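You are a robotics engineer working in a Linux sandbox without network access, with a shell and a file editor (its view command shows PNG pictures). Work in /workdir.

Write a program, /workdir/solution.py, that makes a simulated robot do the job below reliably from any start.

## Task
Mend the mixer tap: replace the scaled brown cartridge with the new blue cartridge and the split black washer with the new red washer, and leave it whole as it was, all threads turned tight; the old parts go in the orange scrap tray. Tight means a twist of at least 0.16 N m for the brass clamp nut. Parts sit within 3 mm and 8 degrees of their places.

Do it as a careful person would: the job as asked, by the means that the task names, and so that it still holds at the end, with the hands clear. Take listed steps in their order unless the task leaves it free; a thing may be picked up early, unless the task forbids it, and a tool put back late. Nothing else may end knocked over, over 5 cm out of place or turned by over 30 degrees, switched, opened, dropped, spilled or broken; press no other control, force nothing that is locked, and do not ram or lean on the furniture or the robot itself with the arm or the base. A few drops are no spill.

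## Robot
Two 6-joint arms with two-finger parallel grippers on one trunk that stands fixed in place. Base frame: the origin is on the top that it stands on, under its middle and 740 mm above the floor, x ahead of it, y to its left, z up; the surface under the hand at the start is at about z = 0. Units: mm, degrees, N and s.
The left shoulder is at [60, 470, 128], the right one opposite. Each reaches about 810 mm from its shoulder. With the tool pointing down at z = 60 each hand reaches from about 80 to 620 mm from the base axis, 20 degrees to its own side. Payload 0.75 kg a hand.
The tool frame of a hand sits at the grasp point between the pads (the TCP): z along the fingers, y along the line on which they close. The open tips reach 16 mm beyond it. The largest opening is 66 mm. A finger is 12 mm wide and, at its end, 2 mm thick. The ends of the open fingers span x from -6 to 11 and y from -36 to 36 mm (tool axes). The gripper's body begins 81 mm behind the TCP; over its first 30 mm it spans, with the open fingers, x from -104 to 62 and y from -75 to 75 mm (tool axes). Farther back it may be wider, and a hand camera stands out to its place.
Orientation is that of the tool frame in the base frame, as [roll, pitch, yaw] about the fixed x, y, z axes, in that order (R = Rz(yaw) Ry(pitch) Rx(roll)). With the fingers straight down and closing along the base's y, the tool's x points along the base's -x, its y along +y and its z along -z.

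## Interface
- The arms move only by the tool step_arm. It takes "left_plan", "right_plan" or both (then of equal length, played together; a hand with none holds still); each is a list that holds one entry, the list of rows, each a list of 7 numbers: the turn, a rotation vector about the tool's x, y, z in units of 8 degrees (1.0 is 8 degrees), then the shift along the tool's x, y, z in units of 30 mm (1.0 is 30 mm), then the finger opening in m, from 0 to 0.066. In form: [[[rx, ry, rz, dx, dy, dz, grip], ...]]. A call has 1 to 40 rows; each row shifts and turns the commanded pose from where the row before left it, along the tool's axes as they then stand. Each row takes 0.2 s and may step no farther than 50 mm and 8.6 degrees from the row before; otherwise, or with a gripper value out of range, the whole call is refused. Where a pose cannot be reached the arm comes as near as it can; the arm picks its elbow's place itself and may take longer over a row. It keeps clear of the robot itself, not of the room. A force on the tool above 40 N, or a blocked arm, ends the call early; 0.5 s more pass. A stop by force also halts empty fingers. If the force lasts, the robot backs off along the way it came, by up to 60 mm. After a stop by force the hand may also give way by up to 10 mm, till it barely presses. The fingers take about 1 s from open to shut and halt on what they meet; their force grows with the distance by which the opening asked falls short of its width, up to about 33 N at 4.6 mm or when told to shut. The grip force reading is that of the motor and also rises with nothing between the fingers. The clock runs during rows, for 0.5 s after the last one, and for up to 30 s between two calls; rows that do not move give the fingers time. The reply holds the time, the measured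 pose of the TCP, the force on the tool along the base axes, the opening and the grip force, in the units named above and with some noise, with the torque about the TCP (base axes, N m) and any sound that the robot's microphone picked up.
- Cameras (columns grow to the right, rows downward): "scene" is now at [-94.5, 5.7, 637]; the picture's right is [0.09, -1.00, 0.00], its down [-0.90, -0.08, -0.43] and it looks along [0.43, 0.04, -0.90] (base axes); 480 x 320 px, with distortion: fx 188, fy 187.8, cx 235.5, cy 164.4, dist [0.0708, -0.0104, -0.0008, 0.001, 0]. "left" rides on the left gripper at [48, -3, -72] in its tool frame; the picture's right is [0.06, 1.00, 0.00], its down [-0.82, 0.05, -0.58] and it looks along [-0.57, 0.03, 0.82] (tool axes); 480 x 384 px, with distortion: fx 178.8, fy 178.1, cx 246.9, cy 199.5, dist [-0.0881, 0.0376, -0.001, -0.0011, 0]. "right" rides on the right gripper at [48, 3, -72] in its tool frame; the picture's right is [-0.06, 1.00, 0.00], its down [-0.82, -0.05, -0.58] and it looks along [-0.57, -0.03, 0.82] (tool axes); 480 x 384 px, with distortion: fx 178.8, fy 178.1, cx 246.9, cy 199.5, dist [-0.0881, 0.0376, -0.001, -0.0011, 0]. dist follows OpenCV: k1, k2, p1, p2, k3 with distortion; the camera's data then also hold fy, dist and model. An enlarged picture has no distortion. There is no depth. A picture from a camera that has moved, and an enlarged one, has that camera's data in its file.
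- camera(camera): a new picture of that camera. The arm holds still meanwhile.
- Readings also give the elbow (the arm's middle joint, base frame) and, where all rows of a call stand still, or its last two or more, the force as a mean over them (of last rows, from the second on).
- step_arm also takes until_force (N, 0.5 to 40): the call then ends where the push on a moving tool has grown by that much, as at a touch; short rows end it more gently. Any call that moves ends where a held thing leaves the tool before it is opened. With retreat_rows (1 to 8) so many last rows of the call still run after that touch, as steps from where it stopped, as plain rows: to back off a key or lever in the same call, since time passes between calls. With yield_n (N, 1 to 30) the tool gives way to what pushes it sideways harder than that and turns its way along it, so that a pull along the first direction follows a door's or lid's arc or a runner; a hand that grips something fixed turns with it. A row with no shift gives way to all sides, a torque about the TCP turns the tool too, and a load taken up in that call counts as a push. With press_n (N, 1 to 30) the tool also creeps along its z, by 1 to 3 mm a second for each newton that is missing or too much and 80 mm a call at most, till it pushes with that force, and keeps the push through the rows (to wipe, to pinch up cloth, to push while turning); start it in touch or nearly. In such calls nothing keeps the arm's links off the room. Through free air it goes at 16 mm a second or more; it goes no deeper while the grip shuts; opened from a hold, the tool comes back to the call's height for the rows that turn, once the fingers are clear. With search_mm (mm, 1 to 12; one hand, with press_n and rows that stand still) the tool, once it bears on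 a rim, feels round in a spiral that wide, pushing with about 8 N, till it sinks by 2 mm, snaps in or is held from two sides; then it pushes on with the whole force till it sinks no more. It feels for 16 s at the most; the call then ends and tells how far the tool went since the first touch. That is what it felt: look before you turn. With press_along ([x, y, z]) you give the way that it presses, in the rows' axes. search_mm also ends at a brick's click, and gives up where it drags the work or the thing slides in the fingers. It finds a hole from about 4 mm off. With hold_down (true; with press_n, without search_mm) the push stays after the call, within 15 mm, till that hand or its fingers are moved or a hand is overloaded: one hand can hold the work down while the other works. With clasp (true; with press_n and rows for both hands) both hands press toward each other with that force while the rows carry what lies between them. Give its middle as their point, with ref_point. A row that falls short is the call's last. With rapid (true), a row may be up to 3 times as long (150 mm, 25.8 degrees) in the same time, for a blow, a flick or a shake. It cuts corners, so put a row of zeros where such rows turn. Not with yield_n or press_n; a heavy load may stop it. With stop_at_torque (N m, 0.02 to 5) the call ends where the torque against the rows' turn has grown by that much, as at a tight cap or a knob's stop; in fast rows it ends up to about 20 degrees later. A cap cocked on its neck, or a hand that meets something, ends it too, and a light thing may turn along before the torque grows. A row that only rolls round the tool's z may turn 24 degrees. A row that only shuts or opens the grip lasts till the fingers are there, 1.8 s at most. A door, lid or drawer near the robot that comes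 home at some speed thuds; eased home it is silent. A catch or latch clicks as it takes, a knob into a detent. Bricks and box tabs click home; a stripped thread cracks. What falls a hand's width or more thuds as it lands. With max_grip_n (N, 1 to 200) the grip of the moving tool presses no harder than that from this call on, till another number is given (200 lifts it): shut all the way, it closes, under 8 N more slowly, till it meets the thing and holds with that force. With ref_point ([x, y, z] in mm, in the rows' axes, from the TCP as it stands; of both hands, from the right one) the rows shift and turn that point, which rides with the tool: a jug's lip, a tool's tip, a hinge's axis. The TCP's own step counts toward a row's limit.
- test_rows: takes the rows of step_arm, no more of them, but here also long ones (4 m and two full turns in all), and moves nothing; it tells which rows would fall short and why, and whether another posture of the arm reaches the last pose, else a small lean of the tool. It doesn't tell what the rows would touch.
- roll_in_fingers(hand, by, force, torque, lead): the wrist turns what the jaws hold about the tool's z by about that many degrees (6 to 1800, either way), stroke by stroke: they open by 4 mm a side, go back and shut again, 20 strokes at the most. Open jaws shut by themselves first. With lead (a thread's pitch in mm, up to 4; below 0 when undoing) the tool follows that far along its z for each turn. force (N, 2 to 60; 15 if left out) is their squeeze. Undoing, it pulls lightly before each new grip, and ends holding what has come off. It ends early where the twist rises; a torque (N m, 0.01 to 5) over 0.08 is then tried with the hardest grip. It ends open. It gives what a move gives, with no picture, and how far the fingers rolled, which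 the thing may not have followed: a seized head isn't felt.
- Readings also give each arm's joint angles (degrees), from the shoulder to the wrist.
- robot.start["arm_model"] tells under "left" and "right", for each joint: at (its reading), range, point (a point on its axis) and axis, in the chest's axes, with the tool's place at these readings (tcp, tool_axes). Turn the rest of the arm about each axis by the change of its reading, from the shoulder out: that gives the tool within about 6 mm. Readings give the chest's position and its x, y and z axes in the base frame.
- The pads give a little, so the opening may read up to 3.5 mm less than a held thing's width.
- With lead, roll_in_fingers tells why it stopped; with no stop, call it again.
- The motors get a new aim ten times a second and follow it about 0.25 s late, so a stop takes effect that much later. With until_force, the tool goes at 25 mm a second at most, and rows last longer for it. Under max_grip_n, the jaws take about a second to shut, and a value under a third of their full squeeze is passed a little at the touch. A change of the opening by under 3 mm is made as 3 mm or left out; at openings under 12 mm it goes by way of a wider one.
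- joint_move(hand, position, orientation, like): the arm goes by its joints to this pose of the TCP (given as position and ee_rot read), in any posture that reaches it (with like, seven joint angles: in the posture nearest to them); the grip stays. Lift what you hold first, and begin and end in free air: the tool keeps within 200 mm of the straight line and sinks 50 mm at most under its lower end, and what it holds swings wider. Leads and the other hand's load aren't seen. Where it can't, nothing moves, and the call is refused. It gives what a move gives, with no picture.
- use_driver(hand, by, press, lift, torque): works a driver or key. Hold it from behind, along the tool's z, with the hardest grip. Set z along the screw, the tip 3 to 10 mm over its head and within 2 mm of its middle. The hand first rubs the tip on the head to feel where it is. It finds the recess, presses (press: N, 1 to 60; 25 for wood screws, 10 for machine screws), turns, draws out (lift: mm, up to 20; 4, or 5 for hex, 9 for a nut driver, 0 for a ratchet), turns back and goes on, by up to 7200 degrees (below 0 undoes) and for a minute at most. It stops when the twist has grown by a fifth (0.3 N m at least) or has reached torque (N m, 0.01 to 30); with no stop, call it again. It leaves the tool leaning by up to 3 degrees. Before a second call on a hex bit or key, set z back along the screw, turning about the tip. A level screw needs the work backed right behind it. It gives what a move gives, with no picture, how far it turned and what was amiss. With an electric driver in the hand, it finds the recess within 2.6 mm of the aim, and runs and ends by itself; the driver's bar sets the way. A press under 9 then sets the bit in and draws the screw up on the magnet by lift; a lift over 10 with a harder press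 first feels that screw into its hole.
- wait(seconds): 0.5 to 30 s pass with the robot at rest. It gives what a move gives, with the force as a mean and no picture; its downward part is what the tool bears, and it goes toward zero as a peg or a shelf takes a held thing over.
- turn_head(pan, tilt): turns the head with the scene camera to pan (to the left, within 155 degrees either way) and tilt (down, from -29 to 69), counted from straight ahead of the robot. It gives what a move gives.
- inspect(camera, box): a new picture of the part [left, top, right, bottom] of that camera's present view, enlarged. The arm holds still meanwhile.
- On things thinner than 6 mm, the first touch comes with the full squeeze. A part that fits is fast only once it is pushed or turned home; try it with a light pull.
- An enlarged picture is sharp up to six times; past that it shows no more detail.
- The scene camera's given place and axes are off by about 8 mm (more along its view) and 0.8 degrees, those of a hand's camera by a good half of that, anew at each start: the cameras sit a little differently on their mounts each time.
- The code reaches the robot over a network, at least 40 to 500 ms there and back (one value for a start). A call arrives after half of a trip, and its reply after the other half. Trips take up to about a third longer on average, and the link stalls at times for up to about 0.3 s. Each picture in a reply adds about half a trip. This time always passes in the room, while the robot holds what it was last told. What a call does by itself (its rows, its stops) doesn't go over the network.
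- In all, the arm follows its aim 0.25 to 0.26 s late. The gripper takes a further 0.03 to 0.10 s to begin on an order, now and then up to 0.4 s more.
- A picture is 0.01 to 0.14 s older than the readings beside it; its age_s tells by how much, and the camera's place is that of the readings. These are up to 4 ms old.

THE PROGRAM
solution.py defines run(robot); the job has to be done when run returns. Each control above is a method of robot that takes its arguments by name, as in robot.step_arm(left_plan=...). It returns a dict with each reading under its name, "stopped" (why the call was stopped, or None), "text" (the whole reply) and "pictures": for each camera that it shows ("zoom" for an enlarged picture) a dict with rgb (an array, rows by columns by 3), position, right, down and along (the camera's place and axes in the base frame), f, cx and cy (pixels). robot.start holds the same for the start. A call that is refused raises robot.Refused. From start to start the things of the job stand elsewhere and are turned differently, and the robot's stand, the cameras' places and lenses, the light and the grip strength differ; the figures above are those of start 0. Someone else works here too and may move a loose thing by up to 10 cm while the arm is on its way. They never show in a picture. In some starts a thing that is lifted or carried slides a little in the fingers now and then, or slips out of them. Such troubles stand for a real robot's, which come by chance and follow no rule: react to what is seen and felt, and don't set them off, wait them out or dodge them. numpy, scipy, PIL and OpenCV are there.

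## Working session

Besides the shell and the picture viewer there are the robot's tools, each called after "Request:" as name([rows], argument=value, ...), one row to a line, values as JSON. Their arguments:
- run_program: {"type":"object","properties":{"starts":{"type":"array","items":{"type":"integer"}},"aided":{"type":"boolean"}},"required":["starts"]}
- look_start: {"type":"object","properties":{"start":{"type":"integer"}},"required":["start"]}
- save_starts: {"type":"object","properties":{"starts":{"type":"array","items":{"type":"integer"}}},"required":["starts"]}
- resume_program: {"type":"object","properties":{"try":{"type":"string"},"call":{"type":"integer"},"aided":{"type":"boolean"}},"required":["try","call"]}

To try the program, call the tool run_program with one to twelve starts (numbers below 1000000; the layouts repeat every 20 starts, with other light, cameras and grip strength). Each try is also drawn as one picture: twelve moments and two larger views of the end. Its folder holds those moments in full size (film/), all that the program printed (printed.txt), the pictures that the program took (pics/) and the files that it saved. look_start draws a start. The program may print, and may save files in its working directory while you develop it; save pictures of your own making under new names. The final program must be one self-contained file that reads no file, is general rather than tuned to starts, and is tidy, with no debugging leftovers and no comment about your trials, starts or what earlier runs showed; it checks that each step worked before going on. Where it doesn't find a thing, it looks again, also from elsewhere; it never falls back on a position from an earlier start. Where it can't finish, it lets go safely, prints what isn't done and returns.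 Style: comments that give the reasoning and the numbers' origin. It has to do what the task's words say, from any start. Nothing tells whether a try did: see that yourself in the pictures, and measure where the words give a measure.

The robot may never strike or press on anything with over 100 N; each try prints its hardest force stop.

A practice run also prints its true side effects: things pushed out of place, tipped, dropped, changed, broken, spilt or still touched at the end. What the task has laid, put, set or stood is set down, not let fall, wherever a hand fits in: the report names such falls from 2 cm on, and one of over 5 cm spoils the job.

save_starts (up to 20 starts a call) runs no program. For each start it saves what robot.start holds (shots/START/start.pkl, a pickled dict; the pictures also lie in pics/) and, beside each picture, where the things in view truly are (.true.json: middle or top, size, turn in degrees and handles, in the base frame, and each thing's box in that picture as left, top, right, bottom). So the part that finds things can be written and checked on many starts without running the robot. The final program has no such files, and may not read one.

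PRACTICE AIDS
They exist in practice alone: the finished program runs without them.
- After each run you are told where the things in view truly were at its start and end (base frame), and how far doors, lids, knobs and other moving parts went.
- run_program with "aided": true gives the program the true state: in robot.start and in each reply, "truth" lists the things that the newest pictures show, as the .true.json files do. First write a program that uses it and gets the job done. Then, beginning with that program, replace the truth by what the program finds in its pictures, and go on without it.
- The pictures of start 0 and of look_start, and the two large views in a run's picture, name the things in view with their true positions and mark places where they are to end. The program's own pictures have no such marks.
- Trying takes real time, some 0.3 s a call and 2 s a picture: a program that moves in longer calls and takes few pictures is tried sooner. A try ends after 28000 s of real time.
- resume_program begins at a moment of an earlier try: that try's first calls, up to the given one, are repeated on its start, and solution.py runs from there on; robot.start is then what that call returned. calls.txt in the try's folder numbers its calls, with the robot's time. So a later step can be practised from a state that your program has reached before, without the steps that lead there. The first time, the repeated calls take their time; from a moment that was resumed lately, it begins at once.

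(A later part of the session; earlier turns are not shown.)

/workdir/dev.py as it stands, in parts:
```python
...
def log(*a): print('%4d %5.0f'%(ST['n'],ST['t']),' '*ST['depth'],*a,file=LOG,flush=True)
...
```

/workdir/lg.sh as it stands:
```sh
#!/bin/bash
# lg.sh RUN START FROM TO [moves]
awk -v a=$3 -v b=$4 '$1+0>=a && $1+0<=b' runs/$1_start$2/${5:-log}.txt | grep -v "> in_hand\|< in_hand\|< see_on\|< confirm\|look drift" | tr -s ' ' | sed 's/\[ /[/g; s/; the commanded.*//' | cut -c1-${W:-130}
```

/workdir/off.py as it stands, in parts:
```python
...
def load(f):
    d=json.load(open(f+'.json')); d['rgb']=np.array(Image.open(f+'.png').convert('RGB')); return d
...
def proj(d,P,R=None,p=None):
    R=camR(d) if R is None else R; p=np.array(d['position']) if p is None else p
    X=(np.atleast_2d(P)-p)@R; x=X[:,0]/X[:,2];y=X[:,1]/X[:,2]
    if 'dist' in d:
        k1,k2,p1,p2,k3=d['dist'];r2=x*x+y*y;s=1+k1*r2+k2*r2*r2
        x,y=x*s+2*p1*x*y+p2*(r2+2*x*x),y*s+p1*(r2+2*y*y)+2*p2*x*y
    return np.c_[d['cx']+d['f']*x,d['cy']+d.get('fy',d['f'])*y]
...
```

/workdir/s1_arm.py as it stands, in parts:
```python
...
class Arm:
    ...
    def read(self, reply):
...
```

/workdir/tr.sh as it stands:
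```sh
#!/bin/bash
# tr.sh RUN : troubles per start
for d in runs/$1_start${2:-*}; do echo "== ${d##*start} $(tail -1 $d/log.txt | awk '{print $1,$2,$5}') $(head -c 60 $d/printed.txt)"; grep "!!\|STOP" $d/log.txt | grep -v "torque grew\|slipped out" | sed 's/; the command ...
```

Request:
run_program(starts=[258,259,260,261,262,263,264,265,266,267,268,269])

```text
start 258: the program ran to its end; ended at 797 s after 684 calls; force stops 0; side effects: none; picture: runs/061_start258/film.png
truly, at the start (base frame, mm): new blue cartridge middle [320.0, -150.0, 41.0], turned 13.0 degrees; new red washer middle [440.0, 58.0, 4.0], turned -19.0 degrees; chrome shroud middle [330.0, 0.0, 108.0], turned -90.0 degrees; mixer handle middle [299.0, 0.0, 145.0], turned -90.0 degrees; scrap tray top [212.0, 212.0, 4.0], turned -98.0 degrees; orange scrap tray middle [212.0, 212.0, 13.0], turned -98.0 degrees; leaflet middle [636.0, 20.0, 133.0], turned -84.0 degrees
truly, at the end (base frame, mm): new blue cartridge middle [329.0, 0.0, 107.0], turned -90.0 degrees; new red washer middle [329.0, 0.0, 120.0], turned -93.0 degrees; chrome shroud middle [330.0, 0.0, 108.0], turned -90.0 degrees; mixer handle middle [299.0, 0.0, 145.0], turned -90.0 degrees; scaled brown cartridge middle [204.0, 181.0, 45.0], turned -45.0 degrees; split black washer middle [214.0, 243.0, 8.0], turned 180.0 degrees; scrap tray top [212.0, 212.0, 4.0], turned -98.0 degrees; orange scrap tray middle [212.0, 212.0, 13.0], turned -98.0 degrees
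The tap is mended, and the old parts are in the tray.

start 259: the program ran to its end; ended at 765 s after 517 calls; force stops 0; side effects: none; picture: runs/061_start259/film.png
truly, at the start (base frame, mm): new blue cartridge middle [264.0, -272.0, 41.0], turned 30.0 degrees; new red washer middle [133.0, -232.0, 4.0], turned -43.0 degrees; chrome shroud middle [280.0, -100.0, 108.0], turned -90.0 degrees; mixer handle middle [249.0, -100.0, 145.0], turned -90.0 degrees; scrap tray top [205.0, 215.0, 4.0], turned -111.0 degrees; leaflet middle [533.0, -76.0, 133.0], turned -71.0 degrees; orange scrap tray middle [205.0, 215.0, 13.0], turned -111.0 degrees
truly, at the end (base frame, mm): chrome shroud middle [280.0, -100.0, 108.0], turned -91.0 degrees; mixer handle middle [249.0, -100.0, 145.0], turned -90.0 degrees; scaled brown cartridge middle [193.0, 187.0, 45.0], turned -59.0 degrees; split black washer middle [218.0, 244.0, 8.0], turned -30.0 degrees; orange scrap tray middle [206.0, 214.0, 13.0], turned -111.0 degrees
The tap is mended, and the old parts are in the tray.

start 260: the program ran to its end; ended at 317 s after 200 calls; force stops 0; side effects: none; picture: runs/061_start260/film.png
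truly, at the start (base frame, mm): new blue cartridge middle [202.0, -143.0, 41.0], turned 46.0 degrees; new red washer middle [108.0, -177.0, 4.0], turned 168.0 degrees; chrome shroud middle [230.0, 0.0, 108.0], turned -90.0 degrees; mixer handle middle [199.0, 0.0, 145.0], turned -90.0 degrees; scrap tray top [151.0, 247.0, 4.0], turned -124.0 degrees; leaflet middle [530.0, -131.0, 133.0], turned -79.0 degrees; orange scrap tray middle [151.0, 247.0, 13.0], turned -124.0 degrees
truly, at the end (base frame, mm): new blue cartridge middle [202.0, -143.0, 41.0], turned 46.0 degrees; new red washer middle [108.0, -177.0, 4.0], turned 168.0 degrees; chrome shroud middle [230.0, 0.0, 108.0], turned -90.0 degrees; mixer handle middle [63.0, -81.0, 11.0], turned -17.0 degrees; scaled brown cartridge middle [229.0, 0.0, 107.0], turned -90.0 degrees; scrap tray top [151.0, 247.0, 4.0], turned -124.0 degrees; orange scrap tray middle [151.0, 247.0, 13.0], turned -124.0 degrees; leaflet middle [530.0, -131.0, 133.0], turned -79.0 degrees
Could not take off the handle, because the handle is not in sight.
Not done: take off the handle, take off the shroud, take off the nut, scrap the old washer, scrap the old cartridge, fit the new cartridge, fit the new washer, fit the nut, fit the shroud, fit the handle.

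start 261: the program ran to its end; ended at 854 s after 524 calls; force stops 0; side effects: none; picture: runs/061_start261/film.png
truly, at the start (base frame, mm): new blue cartridge middle [91.0, -143.0, 41.0], turned 93.0 degrees; new red washer middle [246.0, -264.0, 4.0], turned 54.0 degrees; chrome shroud middle [330.0, -100.0, 108.0], turned -90.0 degrees; mixer handle middle [299.0, -100.0, 145.0], turned -90.0 degrees; scrap tray top [215.0, 119.0, 4.0], turned -61.0 degrees; leaflet middle [545.0, -69.0, 133.0], turned -99.0 degrees
truly, at the end (base frame, mm): chrome shroud middle [330.0, -100.0, 108.0], turned -90.0 degrees; mixer handle middle [299.0, -100.0, 145.0], turned -90.0 degrees; scaled brown cartridge middle [231.0, 99.0, 45.0], turned -104.0 degrees; split black washer middle [203.0, 151.0, 8.0], turned -106.0 degrees; scrap tray top [220.0, 122.0, 4.0], turned -62.0 degrees; orange scrap tray middle [220.0, 122.0, 13.0], turned -62.0 degrees
The tap is mended, and the old parts are in the tray.

start 262: the program ran to its end; ended at 709 s after 588 calls; force stops 0; side effects: none; picture: runs/061_start262/film.png
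truly, at the start (base frame, mm): new blue cartridge middle [154.0, -116.0, 41.0], turned -81.0 degrees; new red washer middle [224.0, -211.0, 4.0], turned 60.0 degrees; chrome shroud middle [280.0, -50.0, 108.0], turned -90.0 degrees; mixer handle middle [249.0, -50.0, 145.0], turned -90.0 degrees; scrap tray top [185.0, 256.0, 4.0], turned -96.0 degrees; leaflet middle [491.0, 2.0, 133.0], turned -94.0 degrees; orange scrap tray middle [185.0, 256.0, 13.0], turned -96.0 degrees
truly, at the end (base frame, mm): new red washer middle [279.0, -51.0, 120.0], turned 71.0 degrees; chrome shroud middle [280.0, -50.0, 108.0], turned -89.0 degrees; mixer handle middle [250.0, -48.0, 145.0], turned -94.0 degrees; scaled brown cartridge middle [177.0, 227.0, 45.0], turned -42.0 degrees; split black washer middle [184.0, 287.0, 8.0], turned 106.0 degrees; scrap tray top [185.0, 257.0, 4.0], turned -96.0 degrees; orange scrap tray middle [185.0, 257.0, 13.0], turned -96.0 degrees
The tap is mended, and the old parts are in the tray.

start 263: the program ran to its end; ended at 711 s after 584 calls; force stops 0; side effects: none; picture: runs/061_start263/film.png
truly, at the start (base frame, mm): new blue cartridge middle [299.0, -272.0, 41.0], turned -156.0 degrees; new red washer middle [184.0, -147.0, 4.0], turned 82.0 degrees; chrome shroud middle [330.0, -50.0, 108.0], turned -90.0 degrees; mixer handle middle [299.0, -50.0, 145.0], turned -90.0 degrees; scrap tray top [185.0, 193.0, 4.0], turned -94.0 degrees; orange scrap tray middle [185.0, 193.0, 13.0], turned -94.0 degrees; leaflet middle [622.0, -69.0, 133.0], turned -78.0 degrees
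truly, at the end (base frame, mm): new blue cartridge middle [329.0, -50.0, 107.0], turned -87.0 degrees; new red washer middle [329.0, -50.0, 120.0], turned 83.0 degrees; chrome shroud middle [330.0, -50.0, 108.0], turned -90.0 degrees; mixer handle middle [300.0, -52.0, 145.0], turned -85.0 degrees; scaled brown cartridge middle [182.0, 161.0, 45.0], turned -37.0 degrees; split black washer middle [187.0, 224.0, 8.0], turned -165.0 degrees; scrap tray top [185.0, 193.0, 4.0], turned -94.0 degrees; orange scrap tray middle [185.0, 193.0, 13.0], turned -94.0 degrees
The tap is mended, and the old parts are in the tray.

start 264: the program ran to its end; ended at 906 s after 672 calls; force stops 0; side effects: none; picture: runs/061_start264/film.png
truly, at the start (base frame, mm): new blue cartridge middle [245.0, -234.0, 41.0], turned 122.0 degrees; new red washer middle [323.0, -104.0, 4.0], turned -51.0 degrees; chrome shroud middle [330.0, 50.0, 108.0], turned -90.0 degrees; mixer handle middle [300.0, 50.0, 145.0], turned -90.0 degrees; scrap tray top [180.0, 213.0, 4.0], turned -63.0 degrees; orange scrap tray middle [180.0, 213.0, 13.0], turned -63.0 degrees; leaflet middle [577.0, 112.0, 133.0], turned -110.0 degrees
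truly, at the end (base frame, mm): new blue cartridge middle [329.0, 50.0, 107.0], turned -91.0 degrees; new red washer middle [330.0, 50.0, 120.0], turned -52.0 degrees; chrome shroud middle [330.0, 50.0, 108.0], turned -90.0 degrees; mixer handle middle [300.0, 50.0, 145.0], turned -89.0 degrees; scaled brown cartridge middle [193.0, 184.0, 45.0], turned -121.0 degrees; split black washer middle [167.0, 235.0, 8.0], turned -150.0 degrees; scrap tray top [180.0, 213.0, 4.0], turned -63.0 degrees; orange scrap tray middle [180.0, 213.0, 13.0], turned -63.0 degrees
The tap is mended, and the old parts are in the tray.

start 265: the program ran to its end; ended at 769 s after 620 calls; force stops 1, the hardest at 40 N; side effects: none; picture: runs/061_start265/film.png
truly, at the start (base frame, mm): new blue cartridge middle [101.0, -144.0, 41.0], turned 82.0 degrees; new red washer middle [373.0, -112.0, 4.0], turned -155.0 degrees; chrome shroud middle [330.0, 0.0, 108.0], turned -90.0 degrees; mixer handle middle [299.0, 0.0, 145.0], turned -90.0 degrees; scrap tray top [176.0, 138.0, 4.0], turned -69.0 degrees; orange scrap tray middle [176.0, 138.0, 13.0], turned -69.0 degrees; leaflet middle [529.0, 85.0, 133.0], turned -89.0 degrees
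truly, at the end (base frame, mm): new red washer middle [330.0, 0.0, 120.0], turned -64.0 degrees; chrome shroud middle [330.0, 0.0, 108.0], turned -90.0 degrees; mixer handle middle [299.0, 0.0, 145.0], turned -90.0 degrees; scaled brown cartridge middle [195.0, 113.0, 45.0], turned -137.0 degrees; split black washer middle [175.0, 165.0, 8.0], turned -166.0 degrees; scrap tray top [184.0, 140.0, 4.0], turned -69.0 degrees; orange scrap tray middle [184.0, 140.0, 13.0], turned -69.0 degrees
The tap is mended, and the old parts are in the tray.

start 266: the program ran to its end; ended at 626 s after 493 calls; force stops 1, the hardest at 40 N; side effects: none; picture: runs/061_start266/film.png
truly, at the start (base frame, mm): new blue cartridge middle [141.0, -213.0, 41.0], turned 115.0 degrees; new red washer middle [216.0, -268.0, 4.0], turned -72.0 degrees; chrome shroud middle [180.0, -50.0, 108.0], turned -90.0 degrees; mixer handle middle [149.0, -50.0, 145.0], turned -90.0 degrees; scrap tray top [147.0, 260.0, 4.0], turned -95.0 degrees; leaflet middle [459.0, -134.0, 133.0], turned -72.0 degrees; orange scrap tray middle [147.0, 260.0, 13.0], turned -95.0 degrees
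truly, at the end (base frame, mm): new blue cartridge middle [179.0, -50.0, 107.0], turned -89.0 degrees; new red washer middle [179.0, -50.0, 120.0], turned -119.0 degrees; chrome shroud middle [180.0, -50.0, 108.0], turned -90.0 degrees; mixer handle middle [149.0, -50.0, 145.0], turned -90.0 degrees; scaled brown cartridge middle [141.0, 228.0, 45.0], turned -31.0 degrees; split black washer middle [145.0, 289.0, 8.0], turned -149.0 degrees; scrap tray top [144.0, 258.0, 4.0], turned -94.0 degrees; orange scrap tray middle [144.0, 258.0, 13.0], turned -94.0 degrees; leaflet middle [459.0, -134.0, 133.0], turned -72.0 degrees
The tap is mended, and the old parts are in the tray.

start 267: the program ran to its end; ended at 772 s after 610 calls; force stops 0; side effects: none; picture: runs/061_start267/film.png
truly, at the start (base frame, mm): new blue cartridge middle [237.0, 75.0, 41.0], turned 101.0 degrees; new red washer middle [76.0, -253.0, 4.0], turned 8.0 degrees; chrome shroud middle [180.0, -50.0, 108.0], turned -90.0 degrees; mixer handle middle [149.0, -50.0, 145.0], turned -90.0 degrees; scrap tray top [193.0, 217.0, 4.0], turned -125.0 degrees; leaflet middle [412.0, -37.0, 133.0], turned -94.0 degrees; orange scrap tray middle [193.0, 217.0, 13.0], turned -125.0 degrees
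truly, at the end (base frame, mm): new blue cartridge middle [179.0, -50.0, 107.0], turned -90.0 degrees; chrome shroud middle [180.0, -50.0, 108.0], turned -90.0 degrees; mixer handle middle [149.0, -50.0, 145.0], turned -90.0 degrees; scaled brown cartridge middle [170.0, 200.0, 45.0], turned -75.0 degrees; split black washer middle [204.0, 254.0, 8.0], turned -28.0 degrees; scrap tray top [187.0, 221.0, 4.0], turned -125.0 degrees; orange scrap tray middle [187.0, 221.0, 13.0], turned -125.0 degrees; leaflet middle [412.0, -37.0, 133.0], turned -94.0 degrees
The tap is mended, and the old parts are in the tray.

start 268: the program ran to its end; ended at 798 s after 575 calls; force stops 0; side effects: none; picture: runs/061_start268/film.png
truly, at the start (base frame, mm): new blue cartridge middle [416.0, -177.0, 41.0], turned 123.0 degrees; new red washer middle [278.0, -239.0, 4.0], turned -155.0 degrees; chrome shroud middle [330.0, -100.0, 108.0], turned -90.0 degrees; mixer handle middle [299.0, -100.0, 145.0], turned -90.0 degrees; scrap tray top [287.0, 160.0, 4.0], turned -74.0 degrees; orange scrap tray middle [287.0, 160.0, 13.0], turned -74.0 degrees; leaflet middle [670.0, -227.0, 133.0], turned -92.0 degrees
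truly, at the end (base frame, mm): new red washer middle [329.0, -101.0, 120.0], turned -154.0 degrees; chrome shroud middle [330.0, -100.0, 108.0], turned -90.0 degrees; mixer handle middle [299.0, -100.0, 145.0], turned -90.0 degrees; scaled brown cartridge middle [296.0, 134.0, 45.0], turned -124.0 degrees; split black washer middle [282.0, 190.0, 8.0], turned -165.0 degrees; scrap tray top [288.0, 160.0, 4.0], turned -74.0 degrees; orange scrap tray middle [288.0, 160.0, 13.0], turned -74.0 degrees
The tap is mended, and the old parts are in the tray.

start 269: the program ran to its end; ended at 870 s after 604 calls; force stops 0; side effects: none; picture: runs/061_start269/film.png
truly, at the start (base frame, mm): new blue cartridge middle [157.0, -159.0, 41.0], turned -97.0 degrees; new red washer middle [301.0, -284.0, 4.0], turned -8.0 degrees; chrome shroud middle [330.0, -50.0, 108.0], turned -90.0 degrees; mixer handle middle [299.0, -50.0, 145.0], turned -90.0 degrees; scrap tray top [260.0, 108.0, 4.0], turned -127.0 degrees; orange scrap tray middle [260.0, 108.0, 13.0], turned -127.0 degrees; leaflet middle [561.0, -25.0, 133.0], turned -75.0 degrees
truly, at the end (base frame, mm): new blue cartridge middle [328.0, -50.0, 107.0], turned -90.0 degrees; new red washer middle [329.0, -51.0, 120.0], turned 58.0 degrees; chrome shroud middle [330.0, -50.0, 108.0], turned -90.0 degrees; mixer handle middle [299.0, -50.0, 145.0], turned -91.0 degrees; scaled brown cartridge middle [235.0, 93.0, 45.0], turned -74.0 degrees; split black washer middle [274.0, 142.0, 8.0], turned -60.0 degrees; scrap tray top [255.0, 117.0, 4.0], turned -126.0 degrees; orange scrap tray middle [255.0, 117.0, 13.0], turned -126.0 degrees
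The tap is mended, and the old parts are in the tray.
```

```bash
cd /workdir && ./tr.sh 061; ./lg.sh 061 260 30 110 | head -70
```

```text
== 258 684 797 860 The tap is mended, and the old parts are in the tray.
339 !! approach the new washer has gone from under the hand
378 !! put the hand cannot bring the new washer to its place
629 !! in_hand Unclear it is not clear how the handle lies in the fingers
631 !! in_hand Unclear it is not clear how the handle lies in the fingers
632 STOP the held thing left the tool
== 259 517 765 777 The tap is mended, and the old parts are in the tray.
== 260 200 317 270 Could not take off the handle, because the handle is not in 
46 STOP the held thing left the tool
87 !! locate the handle is not in sight
124 !! locate the handle is not in sight
160 !! locate the handle is not in sight
197 !! locate the handle is not in sight
== 261 524 854 830 The tap is mended, and the old parts are in the tray.
== 262 588 709 751 The tap is mended, and the old parts are in the tray.
== 263 584 711 733 The tap is mended, and the old parts are in the tray.
== 264 672 906 902 The tap is mended, and the old parts are in the tray.
607 STOP the held thing left the tool
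== 265 620 769 800 The tap is mended, and the old parts are in the tray.
135 STOP the force on the tool passed its limit at 40 N
559 !! in_hand Unclear it is not clear how the handle lies in the fingers
561 !! in_hand Unclear it is not clear how the handle lies in the fingers
562 STOP the held thing left the tool
== 266 493 626 671 The tap is mended, and the old parts are in the tray.
197 STOP the force on the tool passed its limit at 40 N
197 !! pull the old cartridge does not come off
== 267 610 772 827 The tap is mended, and the old parts are in the tray.
254 !! in_hand Unclear it is not clear how the new cartridge lies in the fingers
== 268 575 798 824 The tap is mended, and the old parts are in the tray.
== 269 604 869 884 The tap is mended, and the old parts are in the tray.
342 !! approach the new washer has gone from under the hand
543 STOP the held thing left the tool
 34 52 search#2 P[438.0 -157.3 -3.2] y-168 t0.0 m0.95
 34 52 search#3 P[440.9 -157.3 -3.2] y-170 t0.0 m0.93
 34 52 > park handle
 34 52 > take_off r handle
 34 52 > see_seated r handle
 34 52 > see_on_tap r 135 156
 38 59 fit#4 s1.00 P[232.9 -3.0 131.8] y180 t0.0 m1.00 d [0.4 0.3 -0.0] rot [-0.0 0.0 -0.1]
 38 59 < see_seated P[232.9 -3.0 131.8] y180 t0.0 m1.00
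 43 66 shut r 42.9 at [235.7 -3.1 149.7] yaw -0
 44 66 fit#5 s1.00 P[232.9 -3.0 131.8] y180 t0.0 m1.00 d [0.0 0.1 0.1] rot [0.0 -0.0 0.1]
 44 66 > pull r 156.00
 45 68 HEARD heard: pop
 45 68 push 0 to [235.9 -3.2 175.8] err [-0.5 -0.4 -6.9] F [-3.3 -8.1 -6.3] op 42.9
 46 71 STOP stopped in row 7 (right hand): the held thing left the tool
 47 73 !! pull Trouble the handle slipped out of the fingers
 47 73 !! take_off Trouble the handle slipped out of the fingers
 47 73 !! park Trouble the handle slipped out of the fingers
 47 73 > free_hands
 49 76 > park handle
 49 76 > take_off r handle
 49 76 > seek_on_tap r handle
 52 79 fit#6 s0.30 P[234.2 -6.8 132.0] y167 t0.2 m0.28 d [-0.1 -2.0 0.2] rot [0.1 -0.1 -13.2]
 52 79 fit#7 s0.50 P[233.0 -1.6 134.8] y173 t12.0 m0.27 d [0.5 0.1 0.0] rot [1.9 -0.4 -6.6]
 52 79 fit#8 s0.51 P[231.1 1.3 138.1] y176 t21.0 m0.27 d [0.7 0.5 0.3] rot [0.9 -0.4 -4.1]
 52 79 fit#9 s0.51 P[227.3 -1.9 158.3] y174 t30.6 m0.30 d [-0.2 -1.0 -0.5] rot [2.0 0.4 -5.4]
 52 79 < take_off False
 52 79 > locate r handle
 66 94 > confirm r handle P[18.6 -29.0 0.0] y180 t0.0 m-40.77
 68 102 > confirm l handle P[152.1 199.3 0.0] y0 t0.0 m0.00
 72 112 > confirm l handle P[116.1 224.5 0.0] y0 t0.0 m0.00
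 75 114 fit#10 s0.19 P[173.8 173.0 0.1] y-178 t0.0 m0.16 d [1.2 -2.7 0.1] rot [0.0 -0.0 -6.5]
 76 114 fit#11 s0.25 P[170.5 176.5 0.2] y-146 t0.0 m0.17 d [0.4 -0.3 0.2] rot [0.0 0.0 -0.9]
 77 114 fit#12 s0.24 P[162.1 177.1 0.1] y-71 t0.0 m0.18 d [2.2 1.0 0.1] rot [-0.0 0.0 7.8]
 77 114 > confirm l handle P[188.8 251.7 0.0] y0 t0.0 m0.00
 79 117 > confirm l handle P[152.8 276.9 0.0] y0 t0.0 m0.00
 87 132 !! locate Trouble the handle is not in sight
 87 132 !! park Trouble the handle is not in sight
 87 132 > free_hands
 89 135 > park handle
 89 135 > take_off r handle
 89 135 > seek_on_tap r handle
 93 142 fit#13 s0.31 P[235.2 -6.8 131.1] y166 t0.2 m0.29 d [-1.2 -2.1 -0.7] rot [0.1 -0.1 -14.3]
 93 142 fit#14 s0.52 P[233.4 -1.9 135.0] y171 t13.0 m0.27 d [0.9 -0.2 0.2] rot [3.0 -0.7 -8.8]
 93 142 fit#15 s0.53 P[226.7 0.4 150.0] y175 t21.4 m0.35 d [0.4 -0.4 0.2] rot [1.8 0.2 -4.5]
 93 142 fit#16 s0.53 P[232.2 -1.5 152.4] y175 t30.5 m0.35 d [-0.3 -0.6 -0.4] rot [1.7 0.4 -4.7]
 93 142 < take_off False
 93 142 > locate r handle
 106 156 > confirm l handle P[152.1 199.3 0.0] y0 t0.0 m0.00
 108 165 > confirm l handle P[116.1 224.5 0.0] y0 t0.0 m0.00
```

View /workdir/runs/061_start260/film.png

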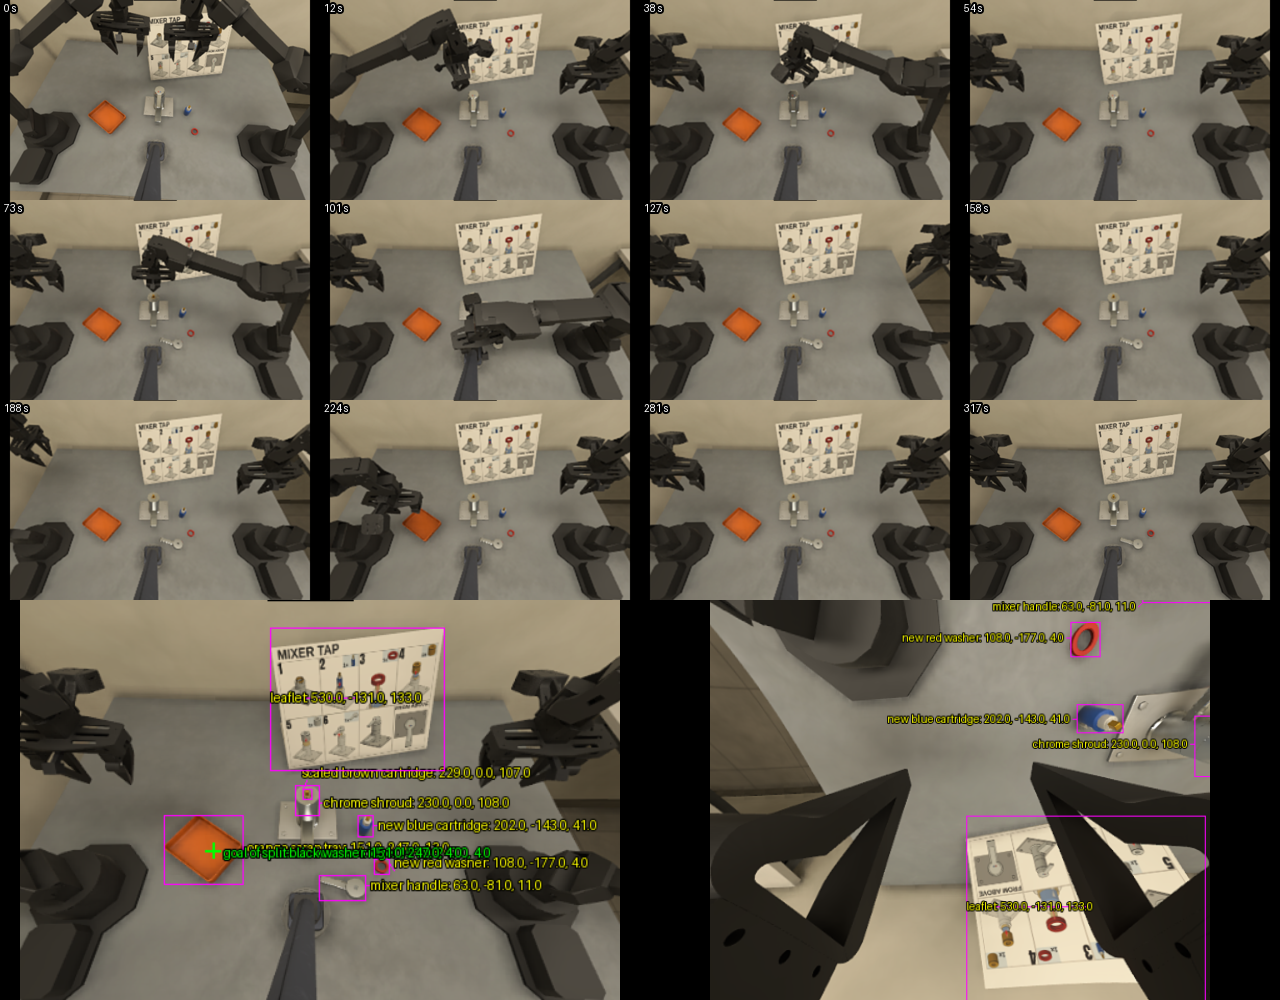

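```bash
cd /workdir && for r in 046 049 052 053 055 061; do for d in runs/${r}_start*; do grep -h "slipped out" $d/log.txt | awk '{k=$1; if(k!=last) print; last=k}' | sed "s/.*!! //; s/ Trouble the//; s/ slipped.*//" | while read l; do echo "${d#runs/} $l : $(head -c 20 $d/printed.txt)"; done; done; done; ls runs/061_start260/pics | sed -n 1,200p | tr '\n' ' ' | cut -c1-1500
```

```text
046_start201 pick handle : The tap is mended, a
046_start203 pull old cartridge : Could not fit the ne
046_start203 slide_on new cartridge : Could not fit the ne
046_start208 slide_on nut : The tap is mended, a
049_start214 pull old cartridge : The tap is mended, a
049_start215 slide_on new washer : Could not fit the ne
049_start217 pick handle : The tap is mended, a
049_start221 slide_on nut : The tap is mended, a
049_start221 slide_on nut : The tap is mended, a
052_start235 put handle : Could not take off t
053_start238 pick new washer : The tap is mended, a
053_start239 confirm old washer : Could not scrap the 
055_start247 put old washer : The tap is mended, a
055_start251 slide_on nut : Could not fit the nu
055_start255 pick old cartridge : The tap is mended, a
061_start258 put handle : The tap is mended, a
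061_start260 pull handle : Could not take off t
061_start264 pick handle : The tap is mended, a
061_start265 put handle : The tap is mended, a
061_start269 slide_on handle : The tap is mended, a
000_left.json 000_left.png 000_right.json 000_right.png 000_scene.json 000_scene.png 005_scene.json 005_scene.png 006_zoom.json 006_zoom.png 008_zoom.json 008_zoom.png 011_zoom.json 011_zoom.png 013_zoom.json 013_zoom.png 016_zoom.json 016_zoom.png 021_zoom.json 021_zoom.png 023_zoom.json 023_zoom.png 028_zoom.json 028_zoom.png 031_zoom.json 031_zoom.png 035_zoom.json 035_zoom.png 038_zoom.json 038_zoom.png 042_zoom.json 042_zoom.png 047_zoom.json 047_zoom.png 054_zoom.json 054_zoom.png 065_zoom.json 065_zoom.png 067_zoom.json 067_zoom.png 070_zoom.json 070_zoom.png 073_zoom.json 073_zoom.png 074_zoom.json 074_zoom.png 075_zoom.json 075_zoom.png 076_zoom.json 076_zoom.png 077_zoom.json 077_zoom.png 078_zoom.json 078_zoom.png 079_zoom.json 079_zoom.png 080_zoom.json 080_zoom.png 081_zoom.json 081_zoom.png 084_zoom.json 084_zoom.png 089_zoom.json 089_zoom.png 091_zoom.json 091_zoom.png 092_zoom.json 092_zoom.png 093_zoom.json 093_zoom.png 094_zoom.json 094_zoom.png 096_zoom.json 096_zoom.png 099_zoom.json 099_zoom.png 103_zoom.json 103_zoom.png 106_zoom.json 106_zoom.png 114_zoom.json 114_zoom.png 115_zoom.json 115_zoom.png 118_zoom.json 118_zoom.png 120_zoom.json 120_zoom.png 121_zoom.json 121_zoom.png 122_zoom.json 122_zoom.png 123_zoom.json 123_zoom.png 124_zoom.json 124_zoom.png 126_zoom.json 126_zoom.png 127_zoom.json 127_zoom.png 128_zoom.json 128_zoom.png 129_zoom.json 129_zoom.png 131_zoom.json 131_zoom.png 134_zoom.json 134_zoom.png 135_zoom.json 135_zoom.png 136_zoom.
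```

```bash
cd /workdir && python3 - <<'E'
import glob,json,cv2,numpy as np
from off import *
ims=[]
for f in sorted(glob.glob('runs/061_start260/pics/*_zoom.png')):
    n=int(f.split('/')[-1][:3])
    if n<50: continue
    d=load(f[:-4]);u=proj(d,[63,-81,11])[0];h,w=d['rgb'].shape[:2]
    dist=(np.array([63,-81,11])-d['position'])@np.array(d['along']);s=d['f']/dist
    if dist>0 and 20<u[0]<w-20 and 20<u[1]<h-20: ims.append((s,f,u,d))
ims.sort(key=lambda x:-x[0]);print([(round(s,2),f[-12:]) for s,f,_,_ in ims])
out=[cv2.resize(cv2.getRectSubPix(d['rgb'],(int(170*s),int(170*s)),tuple(map(float,u))),(400,400),interpolation=cv2.INTER_CUBIC) for s,f,u,d in ims[:3]]
cv2.imwrite('/tmp/m.png',np.hstack(out)[...,::-1])
E
```

```text
[(np.float64(2.83), '084_zoom.png'), (np.float64(1.22), '076_zoom.png'), (np.float64(1.22), '123_zoom.png'), (np.float64(1.22), '166_zoom.png'), (np.float64(1.22), '207_zoom.png'), (np.float64(0.4), '146_zoom.png'), (np.float64(0.3), '231_zoom.png')]
```

View /tmp/m.png

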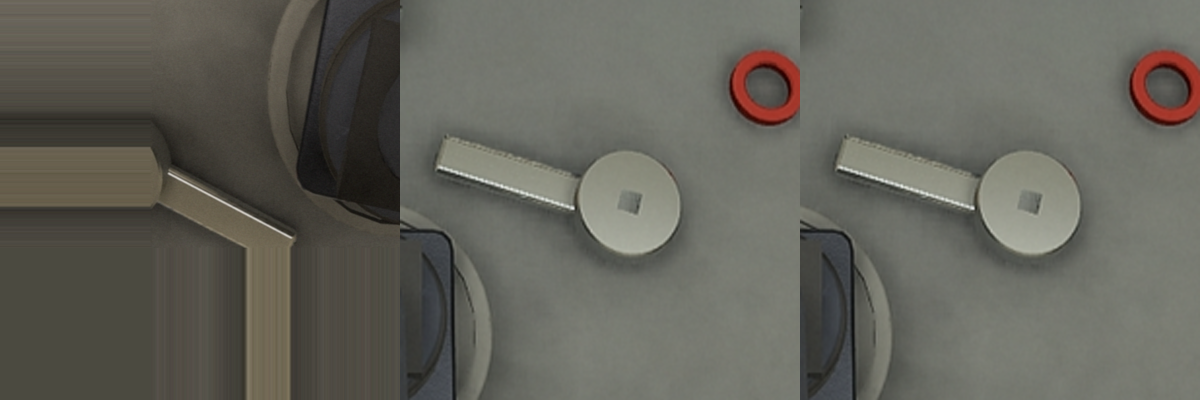

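```bash
cd /workdir && python3 - <<'E'
import glob,re,os
for f in sorted(glob.glob('runs/*/log.txt')):
    L=open(f).read().split('\n');last=-99
    for i,l in enumerate(L):
        if ('handle slipped' in l or 'INJECT handle' in l):
            n=int(l.split()[0])
            if n-last<6: continue
            last=n
            T=[re.sub(r'\s+',' ',x) for x in L[i:i+60] if 'T mixer handle' in x][:2]
            lost=any('handle is not in sight' in x for x in L[i:i+120])
            print(f[5:-8],n,'INJ' if 'INJECT' in l else 'real '+l.split('!! ')[1].split()[0],'LOST' if lost else '', T[-1].split('handle')[1] if T else '')
E
sed -n 1,289p s1_arm.py
```

```text
037_start13 556 real slide_on   [69.0, -195.0, 11.0] y -34.0 t 0 [0.0, 21.0]
039_start20 43 INJ   [216.0, -238.0, 186.0] y -90.0 t 4 [172.0, 200.0]
039_start22 632 INJ LOST  [3.0, -187.0, 11.0] y 47.0 t 180 [0.0, 21.0]
039_start23 51 INJ LOST  [204.0, -369.0, 11.0] y 161.0 t 180 [0.0, 21.0]
039_start28 49 INJ   [298.0, -101.0, 161.0] y -90.0 t 8 [143.0, 179.0]
041_start41 44 INJ   [298.0, -102.0, 147.0] y -88.0 t 14 [124.0, 170.0]
041_start57 560 real put   [246.0, -163.0, 39.0] y -92.0 t 1 [28.0, 50.0]
045_start138 51 real put   [389.0, -38.0, 11.0] y -78.0 t 0 [0.0, 21.0]
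046_start201 542 real pick  
049_start217 585 real pick  
052_start235 49 real put LOST 
061_start258 633 real put  
061_start260 47 real pull LOST 
061_start264 608 real pick  
061_start265 563 real put  
061_start269 544 real slide_on  
"""Mends the mixer tap with a new cartridge and a new washer, and scraps the old ones.

Handle, shroud and clamp nut come off and wait on the table; the old washer and cartridge go in
the tray; then the new cartridge and washer go in, and nut, shroud and handle back on.
The fits forgive about 1.5 mm, but the hand is some mm from where its motors read it. So each
part is measured with the camera of the hand that takes it, again once it is in the fingers, and
once more when it has been let go.

Where the numbers come from: those of the hand, its camera, the rows of step_arm and the forces of
push fits are from the robot's description. The sizes of the parts are those of this make of tap,
measured in enlarged pictures; play and stiffness of the joints are those of this make of arm,
measured against its own readings. Where anything stands is found anew by looking.
"""
import cv2
import numpy as np
from scipy.ndimage import map_coordinates
from scipy.optimize import least_squares
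from scipy.spatial import cKDTree
from scipy.spatial.transform import Rotation

# Lengths are in mm, angles in degrees, forces in N and torques in N m throughout.
UP = np.array([0.0, 0.0, 1.0])
FINGERS_DOWN = np.diag([-1.0, 1.0, -1.0])
TIP = 16.0                                    # the fingertips reach this far beyond the TCP
PAD_X = 3.2                                   # the middle of the fingertips along the tool's x
WIDE = 66.0                                   # largest opening
CRUISE = 205.0                                # at this height of the TCP a held part clears the tap
FIRM = 200                                    # this limit on the grip force lifts it


class Trouble(Exception):
    """A step did not work."""


class Unclear(Trouble):
    """The picture does not show how a part lies in the fingers."""


def turn(vector):
    return Rotation.from_rotvec(vector, degrees=True).as_matrix()


def angles(matrix):
    return Rotation.from_matrix(matrix).as_rotvec(degrees=True)


def spin(yaw):
    return turn(UP * yaw)


def upright(yaw):
    """Tool axes with the fingers straight down, turned by yaw about the vertical."""
    return spin(yaw) @ FINGERS_DOWN


def heading(matrix):
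    return np.degrees(np.arctan2(matrix[1, 0] - matrix[0, 1], matrix[0, 0] + matrix[1, 1]))


def wrap(angle):
    return (angle + 180.0) % 360.0 - 180.0


def at_height(point, z):
    return np.array([point[0], point[1], z], float)


# ---------------------------------------------------------------------------------------------
# The arms
# ---------------------------------------------------------------------------------------------

class Arm:
    """One arm, steered in joint space so that its friction and softness can be allowed for.

    Places are kept as the motors read them, which is repeatable to about 0.5 mm. The axes of the
    hand are corrected by `skew` (offsets of the three wrist joints) and the camera's seat on the
    hand by `eye_R` and `eye_p`; all are measured with the hand camera before the work begins.
    """

    JOINTS = [0, 1, 3, 4, 5, 6]               # the readings list a seventh joint that never moves
    PLAY = np.array([0.2, 0.78, 0.28, 0.17, 0.22, 0.25])   # by which friction makes a joint trail
    STIFFNESS = np.array([43.0, 265.0, 227.0, 10.0, 37.0, 10.0])   # of the joints, N m per radian
    NEAR_ENOUGH = np.array([0.03, 0.03, 0.04, 0.1, 0.1, 0.15])     # about 0.3 mm at the fingertips
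    HAND = 200.0                              # from the wrist to the TCP
    STRETCH = 597.0                           # shoulder to wrist; the arm is straight at 606
    # The joints' ranges less a margin; the wrist also stays bent, as it locks up when straight.
    LEAST, MOST = np.array([[-168, -98, 8, -100, 15, -168], [168, 65, 172, 100, 120, 168]])

    def __init__(self, robot, side):
        self.robot, self.side = robot, side
        start = robot.start
        model, chest = start["arm_model"][side], np.array(start["chest position"])
        self.model_q = np.array(model["at"])[self.JOINTS]
        self.points = np.array(model["point"])[self.JOINTS] + chest
        self.axes = np.array(model["axis"])[self.JOINTS]
        self.axes /= np.linalg.norm(self.axes, axis=1)[:, None]
        self.model_p = np.array(model["tcp"]) + chest
        self.model_R = Rotation.from_matrix(np.array(model["tool_axes"]).T).as_matrix()
        self.shoulder = self.points[1]
        self.way = self.axes[0][2]            # the left arm counts its turns the other way round
        self.skew = np.zeros(6)
        self.snapped = False                  # set when a push fit is heard to snap home
        self.read(start)
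        self.aim = self.q.copy()              # the joint command, as far as it can be known
        self.grip, self.squeeze = WIDE, FIRM
        self.holding = None
        self.lens = start["pictures"][side]
        self.lens_R = self.read_R.T @ camera_axes(self.lens)
        self.lens_p = np.array([47.4, -2.7 * np.sign(self.shoulder[1]), -71.3])   # in the tool frame
        # Pictures and readings place the hand up to 1 mm apart, always the same way.
        self.lens_shift = np.array(self.lens["position"]) - self.read_R @ self.lens_p - self.p
        self.eye_R, self.eye_p = self.lens_R, self.lens_p

    def chain(self, q):
        """TCP, tool axes and Jacobian (per degree) at the joint readings q."""
        R, shift, axes, points = np.eye(3), np.zeros(3), [], []
        for step, axis, point in zip(turn(self.axes * (q - self.model_q)[:, None]),
                                     self.axes, self.points):
            axes.append(R @ axis)
            points.append(R @ point + shift)
            shift = shift + R @ (point - step @ point)
            R = R @ step
        p, axes = R @ self.model_p + shift, np.array(axes)
        return p, R @ self.model_R, np.r_[np.radians(np.cross(axes, p - np.array(points))).T, axes.T]

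    def joints_for(self, p, R, q, skew):
        for _ in range(40):
            here, _, jacobian = self.chain(q)
            error = np.r_[p - here, angles(R @ self.chain(q + skew)[1].T)]
            if np.abs(error).max() < 0.005:
                break
            step = np.linalg.solve(jacobian, error)
            q = q + step * min(1.0, 15.0 / np.abs(step).max())
        return np.r_[q[:5], wrap(q[5])]

    def note_pose(self, p, read_R, rough_q):
        self.p, self.read_R = p, read_R
        self.q = self.joints_for(p, read_R, rough_q, 0.0)
        self.R = self.chain(self.q + self.skew)[1]
        self.pose = Pose(p, self.R)
        self.yaw = heading(self.R @ FINGERS_DOWN)

    def read(self, reply):
        side = self.side
        self.note_pose(np.array(reply[side + "_position"], float),
                       Rotation.from_euler("xyz", reply[side + "_ee_rot"], degrees=True).as_matrix(),
                       np.array(reply[side + "_joint angles"], float)[self.JOINTS])
        self.force = np.array(reply[side + "_force"], float)
        self.twist = reply[side + "_moment"][2]
        self.opening = reply[side + "_opening"]
        self.stopped = reply["stopped"]
        self.snapped |= any("snap" in line for line in reply["text"].splitlines() if "heard" in line)

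    def overreach(self, p, R=FINGERS_DOWN):
        """By how much the wrist would have to lie too far from the shoulder (below 0: in reach)."""
        axis = (self.read_R @ self.R.T @ R)[:, 2]
        return np.linalg.norm(p - self.HAND * axis - self.shoulder) - self.STRETCH

    def in_reach(self, p, R):
        """R, leant away from the shoulder by as little as it takes to reach p."""
        across = np.cross(p - self.shoulder, UP)
        step = turn(0.25 * across / np.linalg.norm(across))
        for _ in range(160):
            if self.overreach(p, R) <= 0:
                return R
            R = step @ R
        raise Trouble("a place is out of the %s arm's reach" % self.side)

    def reaches(self, p, R):
        """Whether the joints get the hand there, and to the cruising height above it.

        At full stretch short moves end up to 5 mm off, which is too much just over the table.
        """
        if self.overreach(p, R) > (0 if p[2] > 80 else -10):
            return False
        bearing = np.degrees(np.arctan2(p[1] - self.shoulder[1], p[0] - self.shoulder[0]))
        q = np.array([bearing * self.way, 20, 80, 0, 70, (bearing - heading(R @ FINGERS_DOWN)) * self.way])
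        for place in (p, at_height(p, CRUISE)):
            q = self.joints_for(place, self.in_reach(place, R), q, self.skew)
            if (q < self.LEAST).any() or (q > self.MOST).any():
                return False
        return True

    def send(self, rows, **options):
        """Plays rows; a stop leaves the command where the arm has got to."""
        while rows:
            self.read(self.robot.step_arm(**{self.side + "_plan": [rows[:40]]}, **options))
            rows = rows[40:]
            if self.stopped:
                self.aim = self.q.copy()
                if "left the tool" in self.stopped:               # time for the fingers to shut
                    self.read({**self.robot.wait(seconds=1.5), "stopped": self.stopped})
                break
        if self.holding and self.opening < self.holding.least_width:
            part, self.holding = self.holding, None
            part.pose, part.sure, part.on_tap = Pose(at_height(self.p, 0)), False, False
            raise Trouble("the %s slipped out of the fingers" % part.name)

    def rows_to(self, q, pace):
        """Rows along the straight line from the present command to the joint command q.

        A row counts turns in units of 8 degrees, shifts in units of 30 mm and the opening in m.
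        """
        (p, R, _), (end, end_R, _) = self.chain(self.aim), self.chain(q)
        # The hand turns the way that the last joint's range allows, which may be the long way.
        rough = (q[0] - self.aim[0] - q[5] + self.aim[5]) * self.way
        swing = rough + wrap(heading(end_R @ R.T) - rough)
        lean, first = angles(spin(-swing) @ end_R @ R.T), R
        count = int(max(np.linalg.norm(end - p) / pace, (abs(swing) + np.linalg.norm(lean)) / 8)) + 1
        rows = []
        for k in range(1, count + 1):
            next_R = spin(swing * k / count) @ turn(lean * k / count) @ first
            rows.append([*(angles(R.T @ next_R) / 8), *(R.T @ (end - p) / count / 30),
                         self.grip / 1000])
            R = next_R
        return [[float(value) for value in row] for row in rows]

    def still(self, count):
        return [[0.0] * 6 + [self.grip / 1000]] * count

    def move(self, p, yaw=None, pace=30.0, push=None, dare=0.85):
        """One straight move, pace mm a row. yaw is a heading or a full set of tool axes.

        Each joint that has to turn is commanded further by its play. With push (the hand touches
        something) it is also commanded further by what that downward force bends it, so that the
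        hand presses straight and does not tip.
        """
        p = np.array(p, float)
        yaw = self.R if yaw is None else yaw
        R = self.in_reach(p, upright(yaw) if np.ndim(yaw) == 0 else yaw)
        before = self.q
        seed = np.r_[before[:5], before[5] + wrap(self.yaw - heading(R @ FINGERS_DOWN)) * self.way]
        goal = self.joints_for(p, R, seed, self.skew)
        jacobian = self.chain(goal)[2]
        lag = np.clip(self.aim - before, -self.PLAY, self.PLAY)
        rate = np.linalg.solve(jacobian, np.r_[p - self.p, angles(R @ self.R.T)])
        rate[5] = goal[5] - before[5]
        way = np.sign(rate)
        needed = np.maximum(np.abs(goal - before), np.abs(rate)) > self.NEAR_ENOUGH
        aim = np.where(needed, goal + way * np.maximum(way * lag, dare * self.PLAY), before + lag)
        if push:
            aim = aim - np.degrees(np.degrees(jacobian[2]) / 1000 * push / self.STIFFNESS)
        rows = self.rows_to(aim, pace) + self.still(0 if push is None else 1)
        self.aim = aim
        self.send(rows)
        if push is None:
            if self.stopped:
                raise Trouble("the %s arm was stopped on its way" % self.side)
            # In free air whatever exceeds the play is sag, so the believed command drops it.
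            gone = self.q - before
            sliding = (np.abs(gone) > 0.4 * self.PLAY) & (gone * way > 0)
            self.aim = self.q + np.where(sliding, way * self.PLAY,
                                         np.clip(aim - self.q, -self.PLAY, self.PLAY))

    def settle(self, p, yaw=None, within=0.6, pace=30.0):
        """Moves until the hand is that near p sideways; the height may be off 2.5 times as much."""
        yaw = self.R if yaw is None else yaw
        R = self.in_reach(p, upright(yaw) if np.ndim(yaw) == 0 else yaw)
        for attempt in range(10):
            off = np.abs((self.p - p) * [1, 1, 0.4]).max()
            if off < within and np.abs(angles(R @ self.R.T)).max() < 0.3 + within / 3:
                return
            self.move(p, R, pace, dare=0.85 if attempt == 0 else 0.55)

    def line_up(self, p, R):
        """Comes down onto p by short moves, so that no joint has to turn back to go on down."""
        for _ in range(3):
            self.settle(p + UP * 9, R, 0.8)
            for height in (4, 0):
                self.move(p + UP * height, R, pace=4)
            if np.hypot(*(self.p - p)[:2]) < 0.7:
                return

    def fingers(self, opening, force=None):
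        """Opens or shuts. The command first comes back to where the hand is, or it would creep on."""
        rows = self.rows_to(self.q, 10.0)
        self.aim, self.grip, self.squeeze = self.q.copy(), opening, force or self.squeeze
        self.send(rows + self.still(2), max_grip_n=self.squeeze)

    def look(self, points=None):
        """An enlarged picture of these points, or the camera's whole view."""
        box = frame(self.lens, self.R @ self.eye_R, self.p + self.R @ self.eye_p, points)
        picture = self.robot.inspect(camera=self.side, box=box)["pictures"]["zoom"]
        read_R = camera_axes(picture) @ self.lens_R.T   # the picture tells where the hand is by now
        p = np.array(picture["position"]) - read_R @ self.lens_p - self.lens_shift
        self.note_pose(p, read_R, self.q)
        return View(picture, self.R @ self.eye_R, self.p + self.R @ self.eye_p, self)
```

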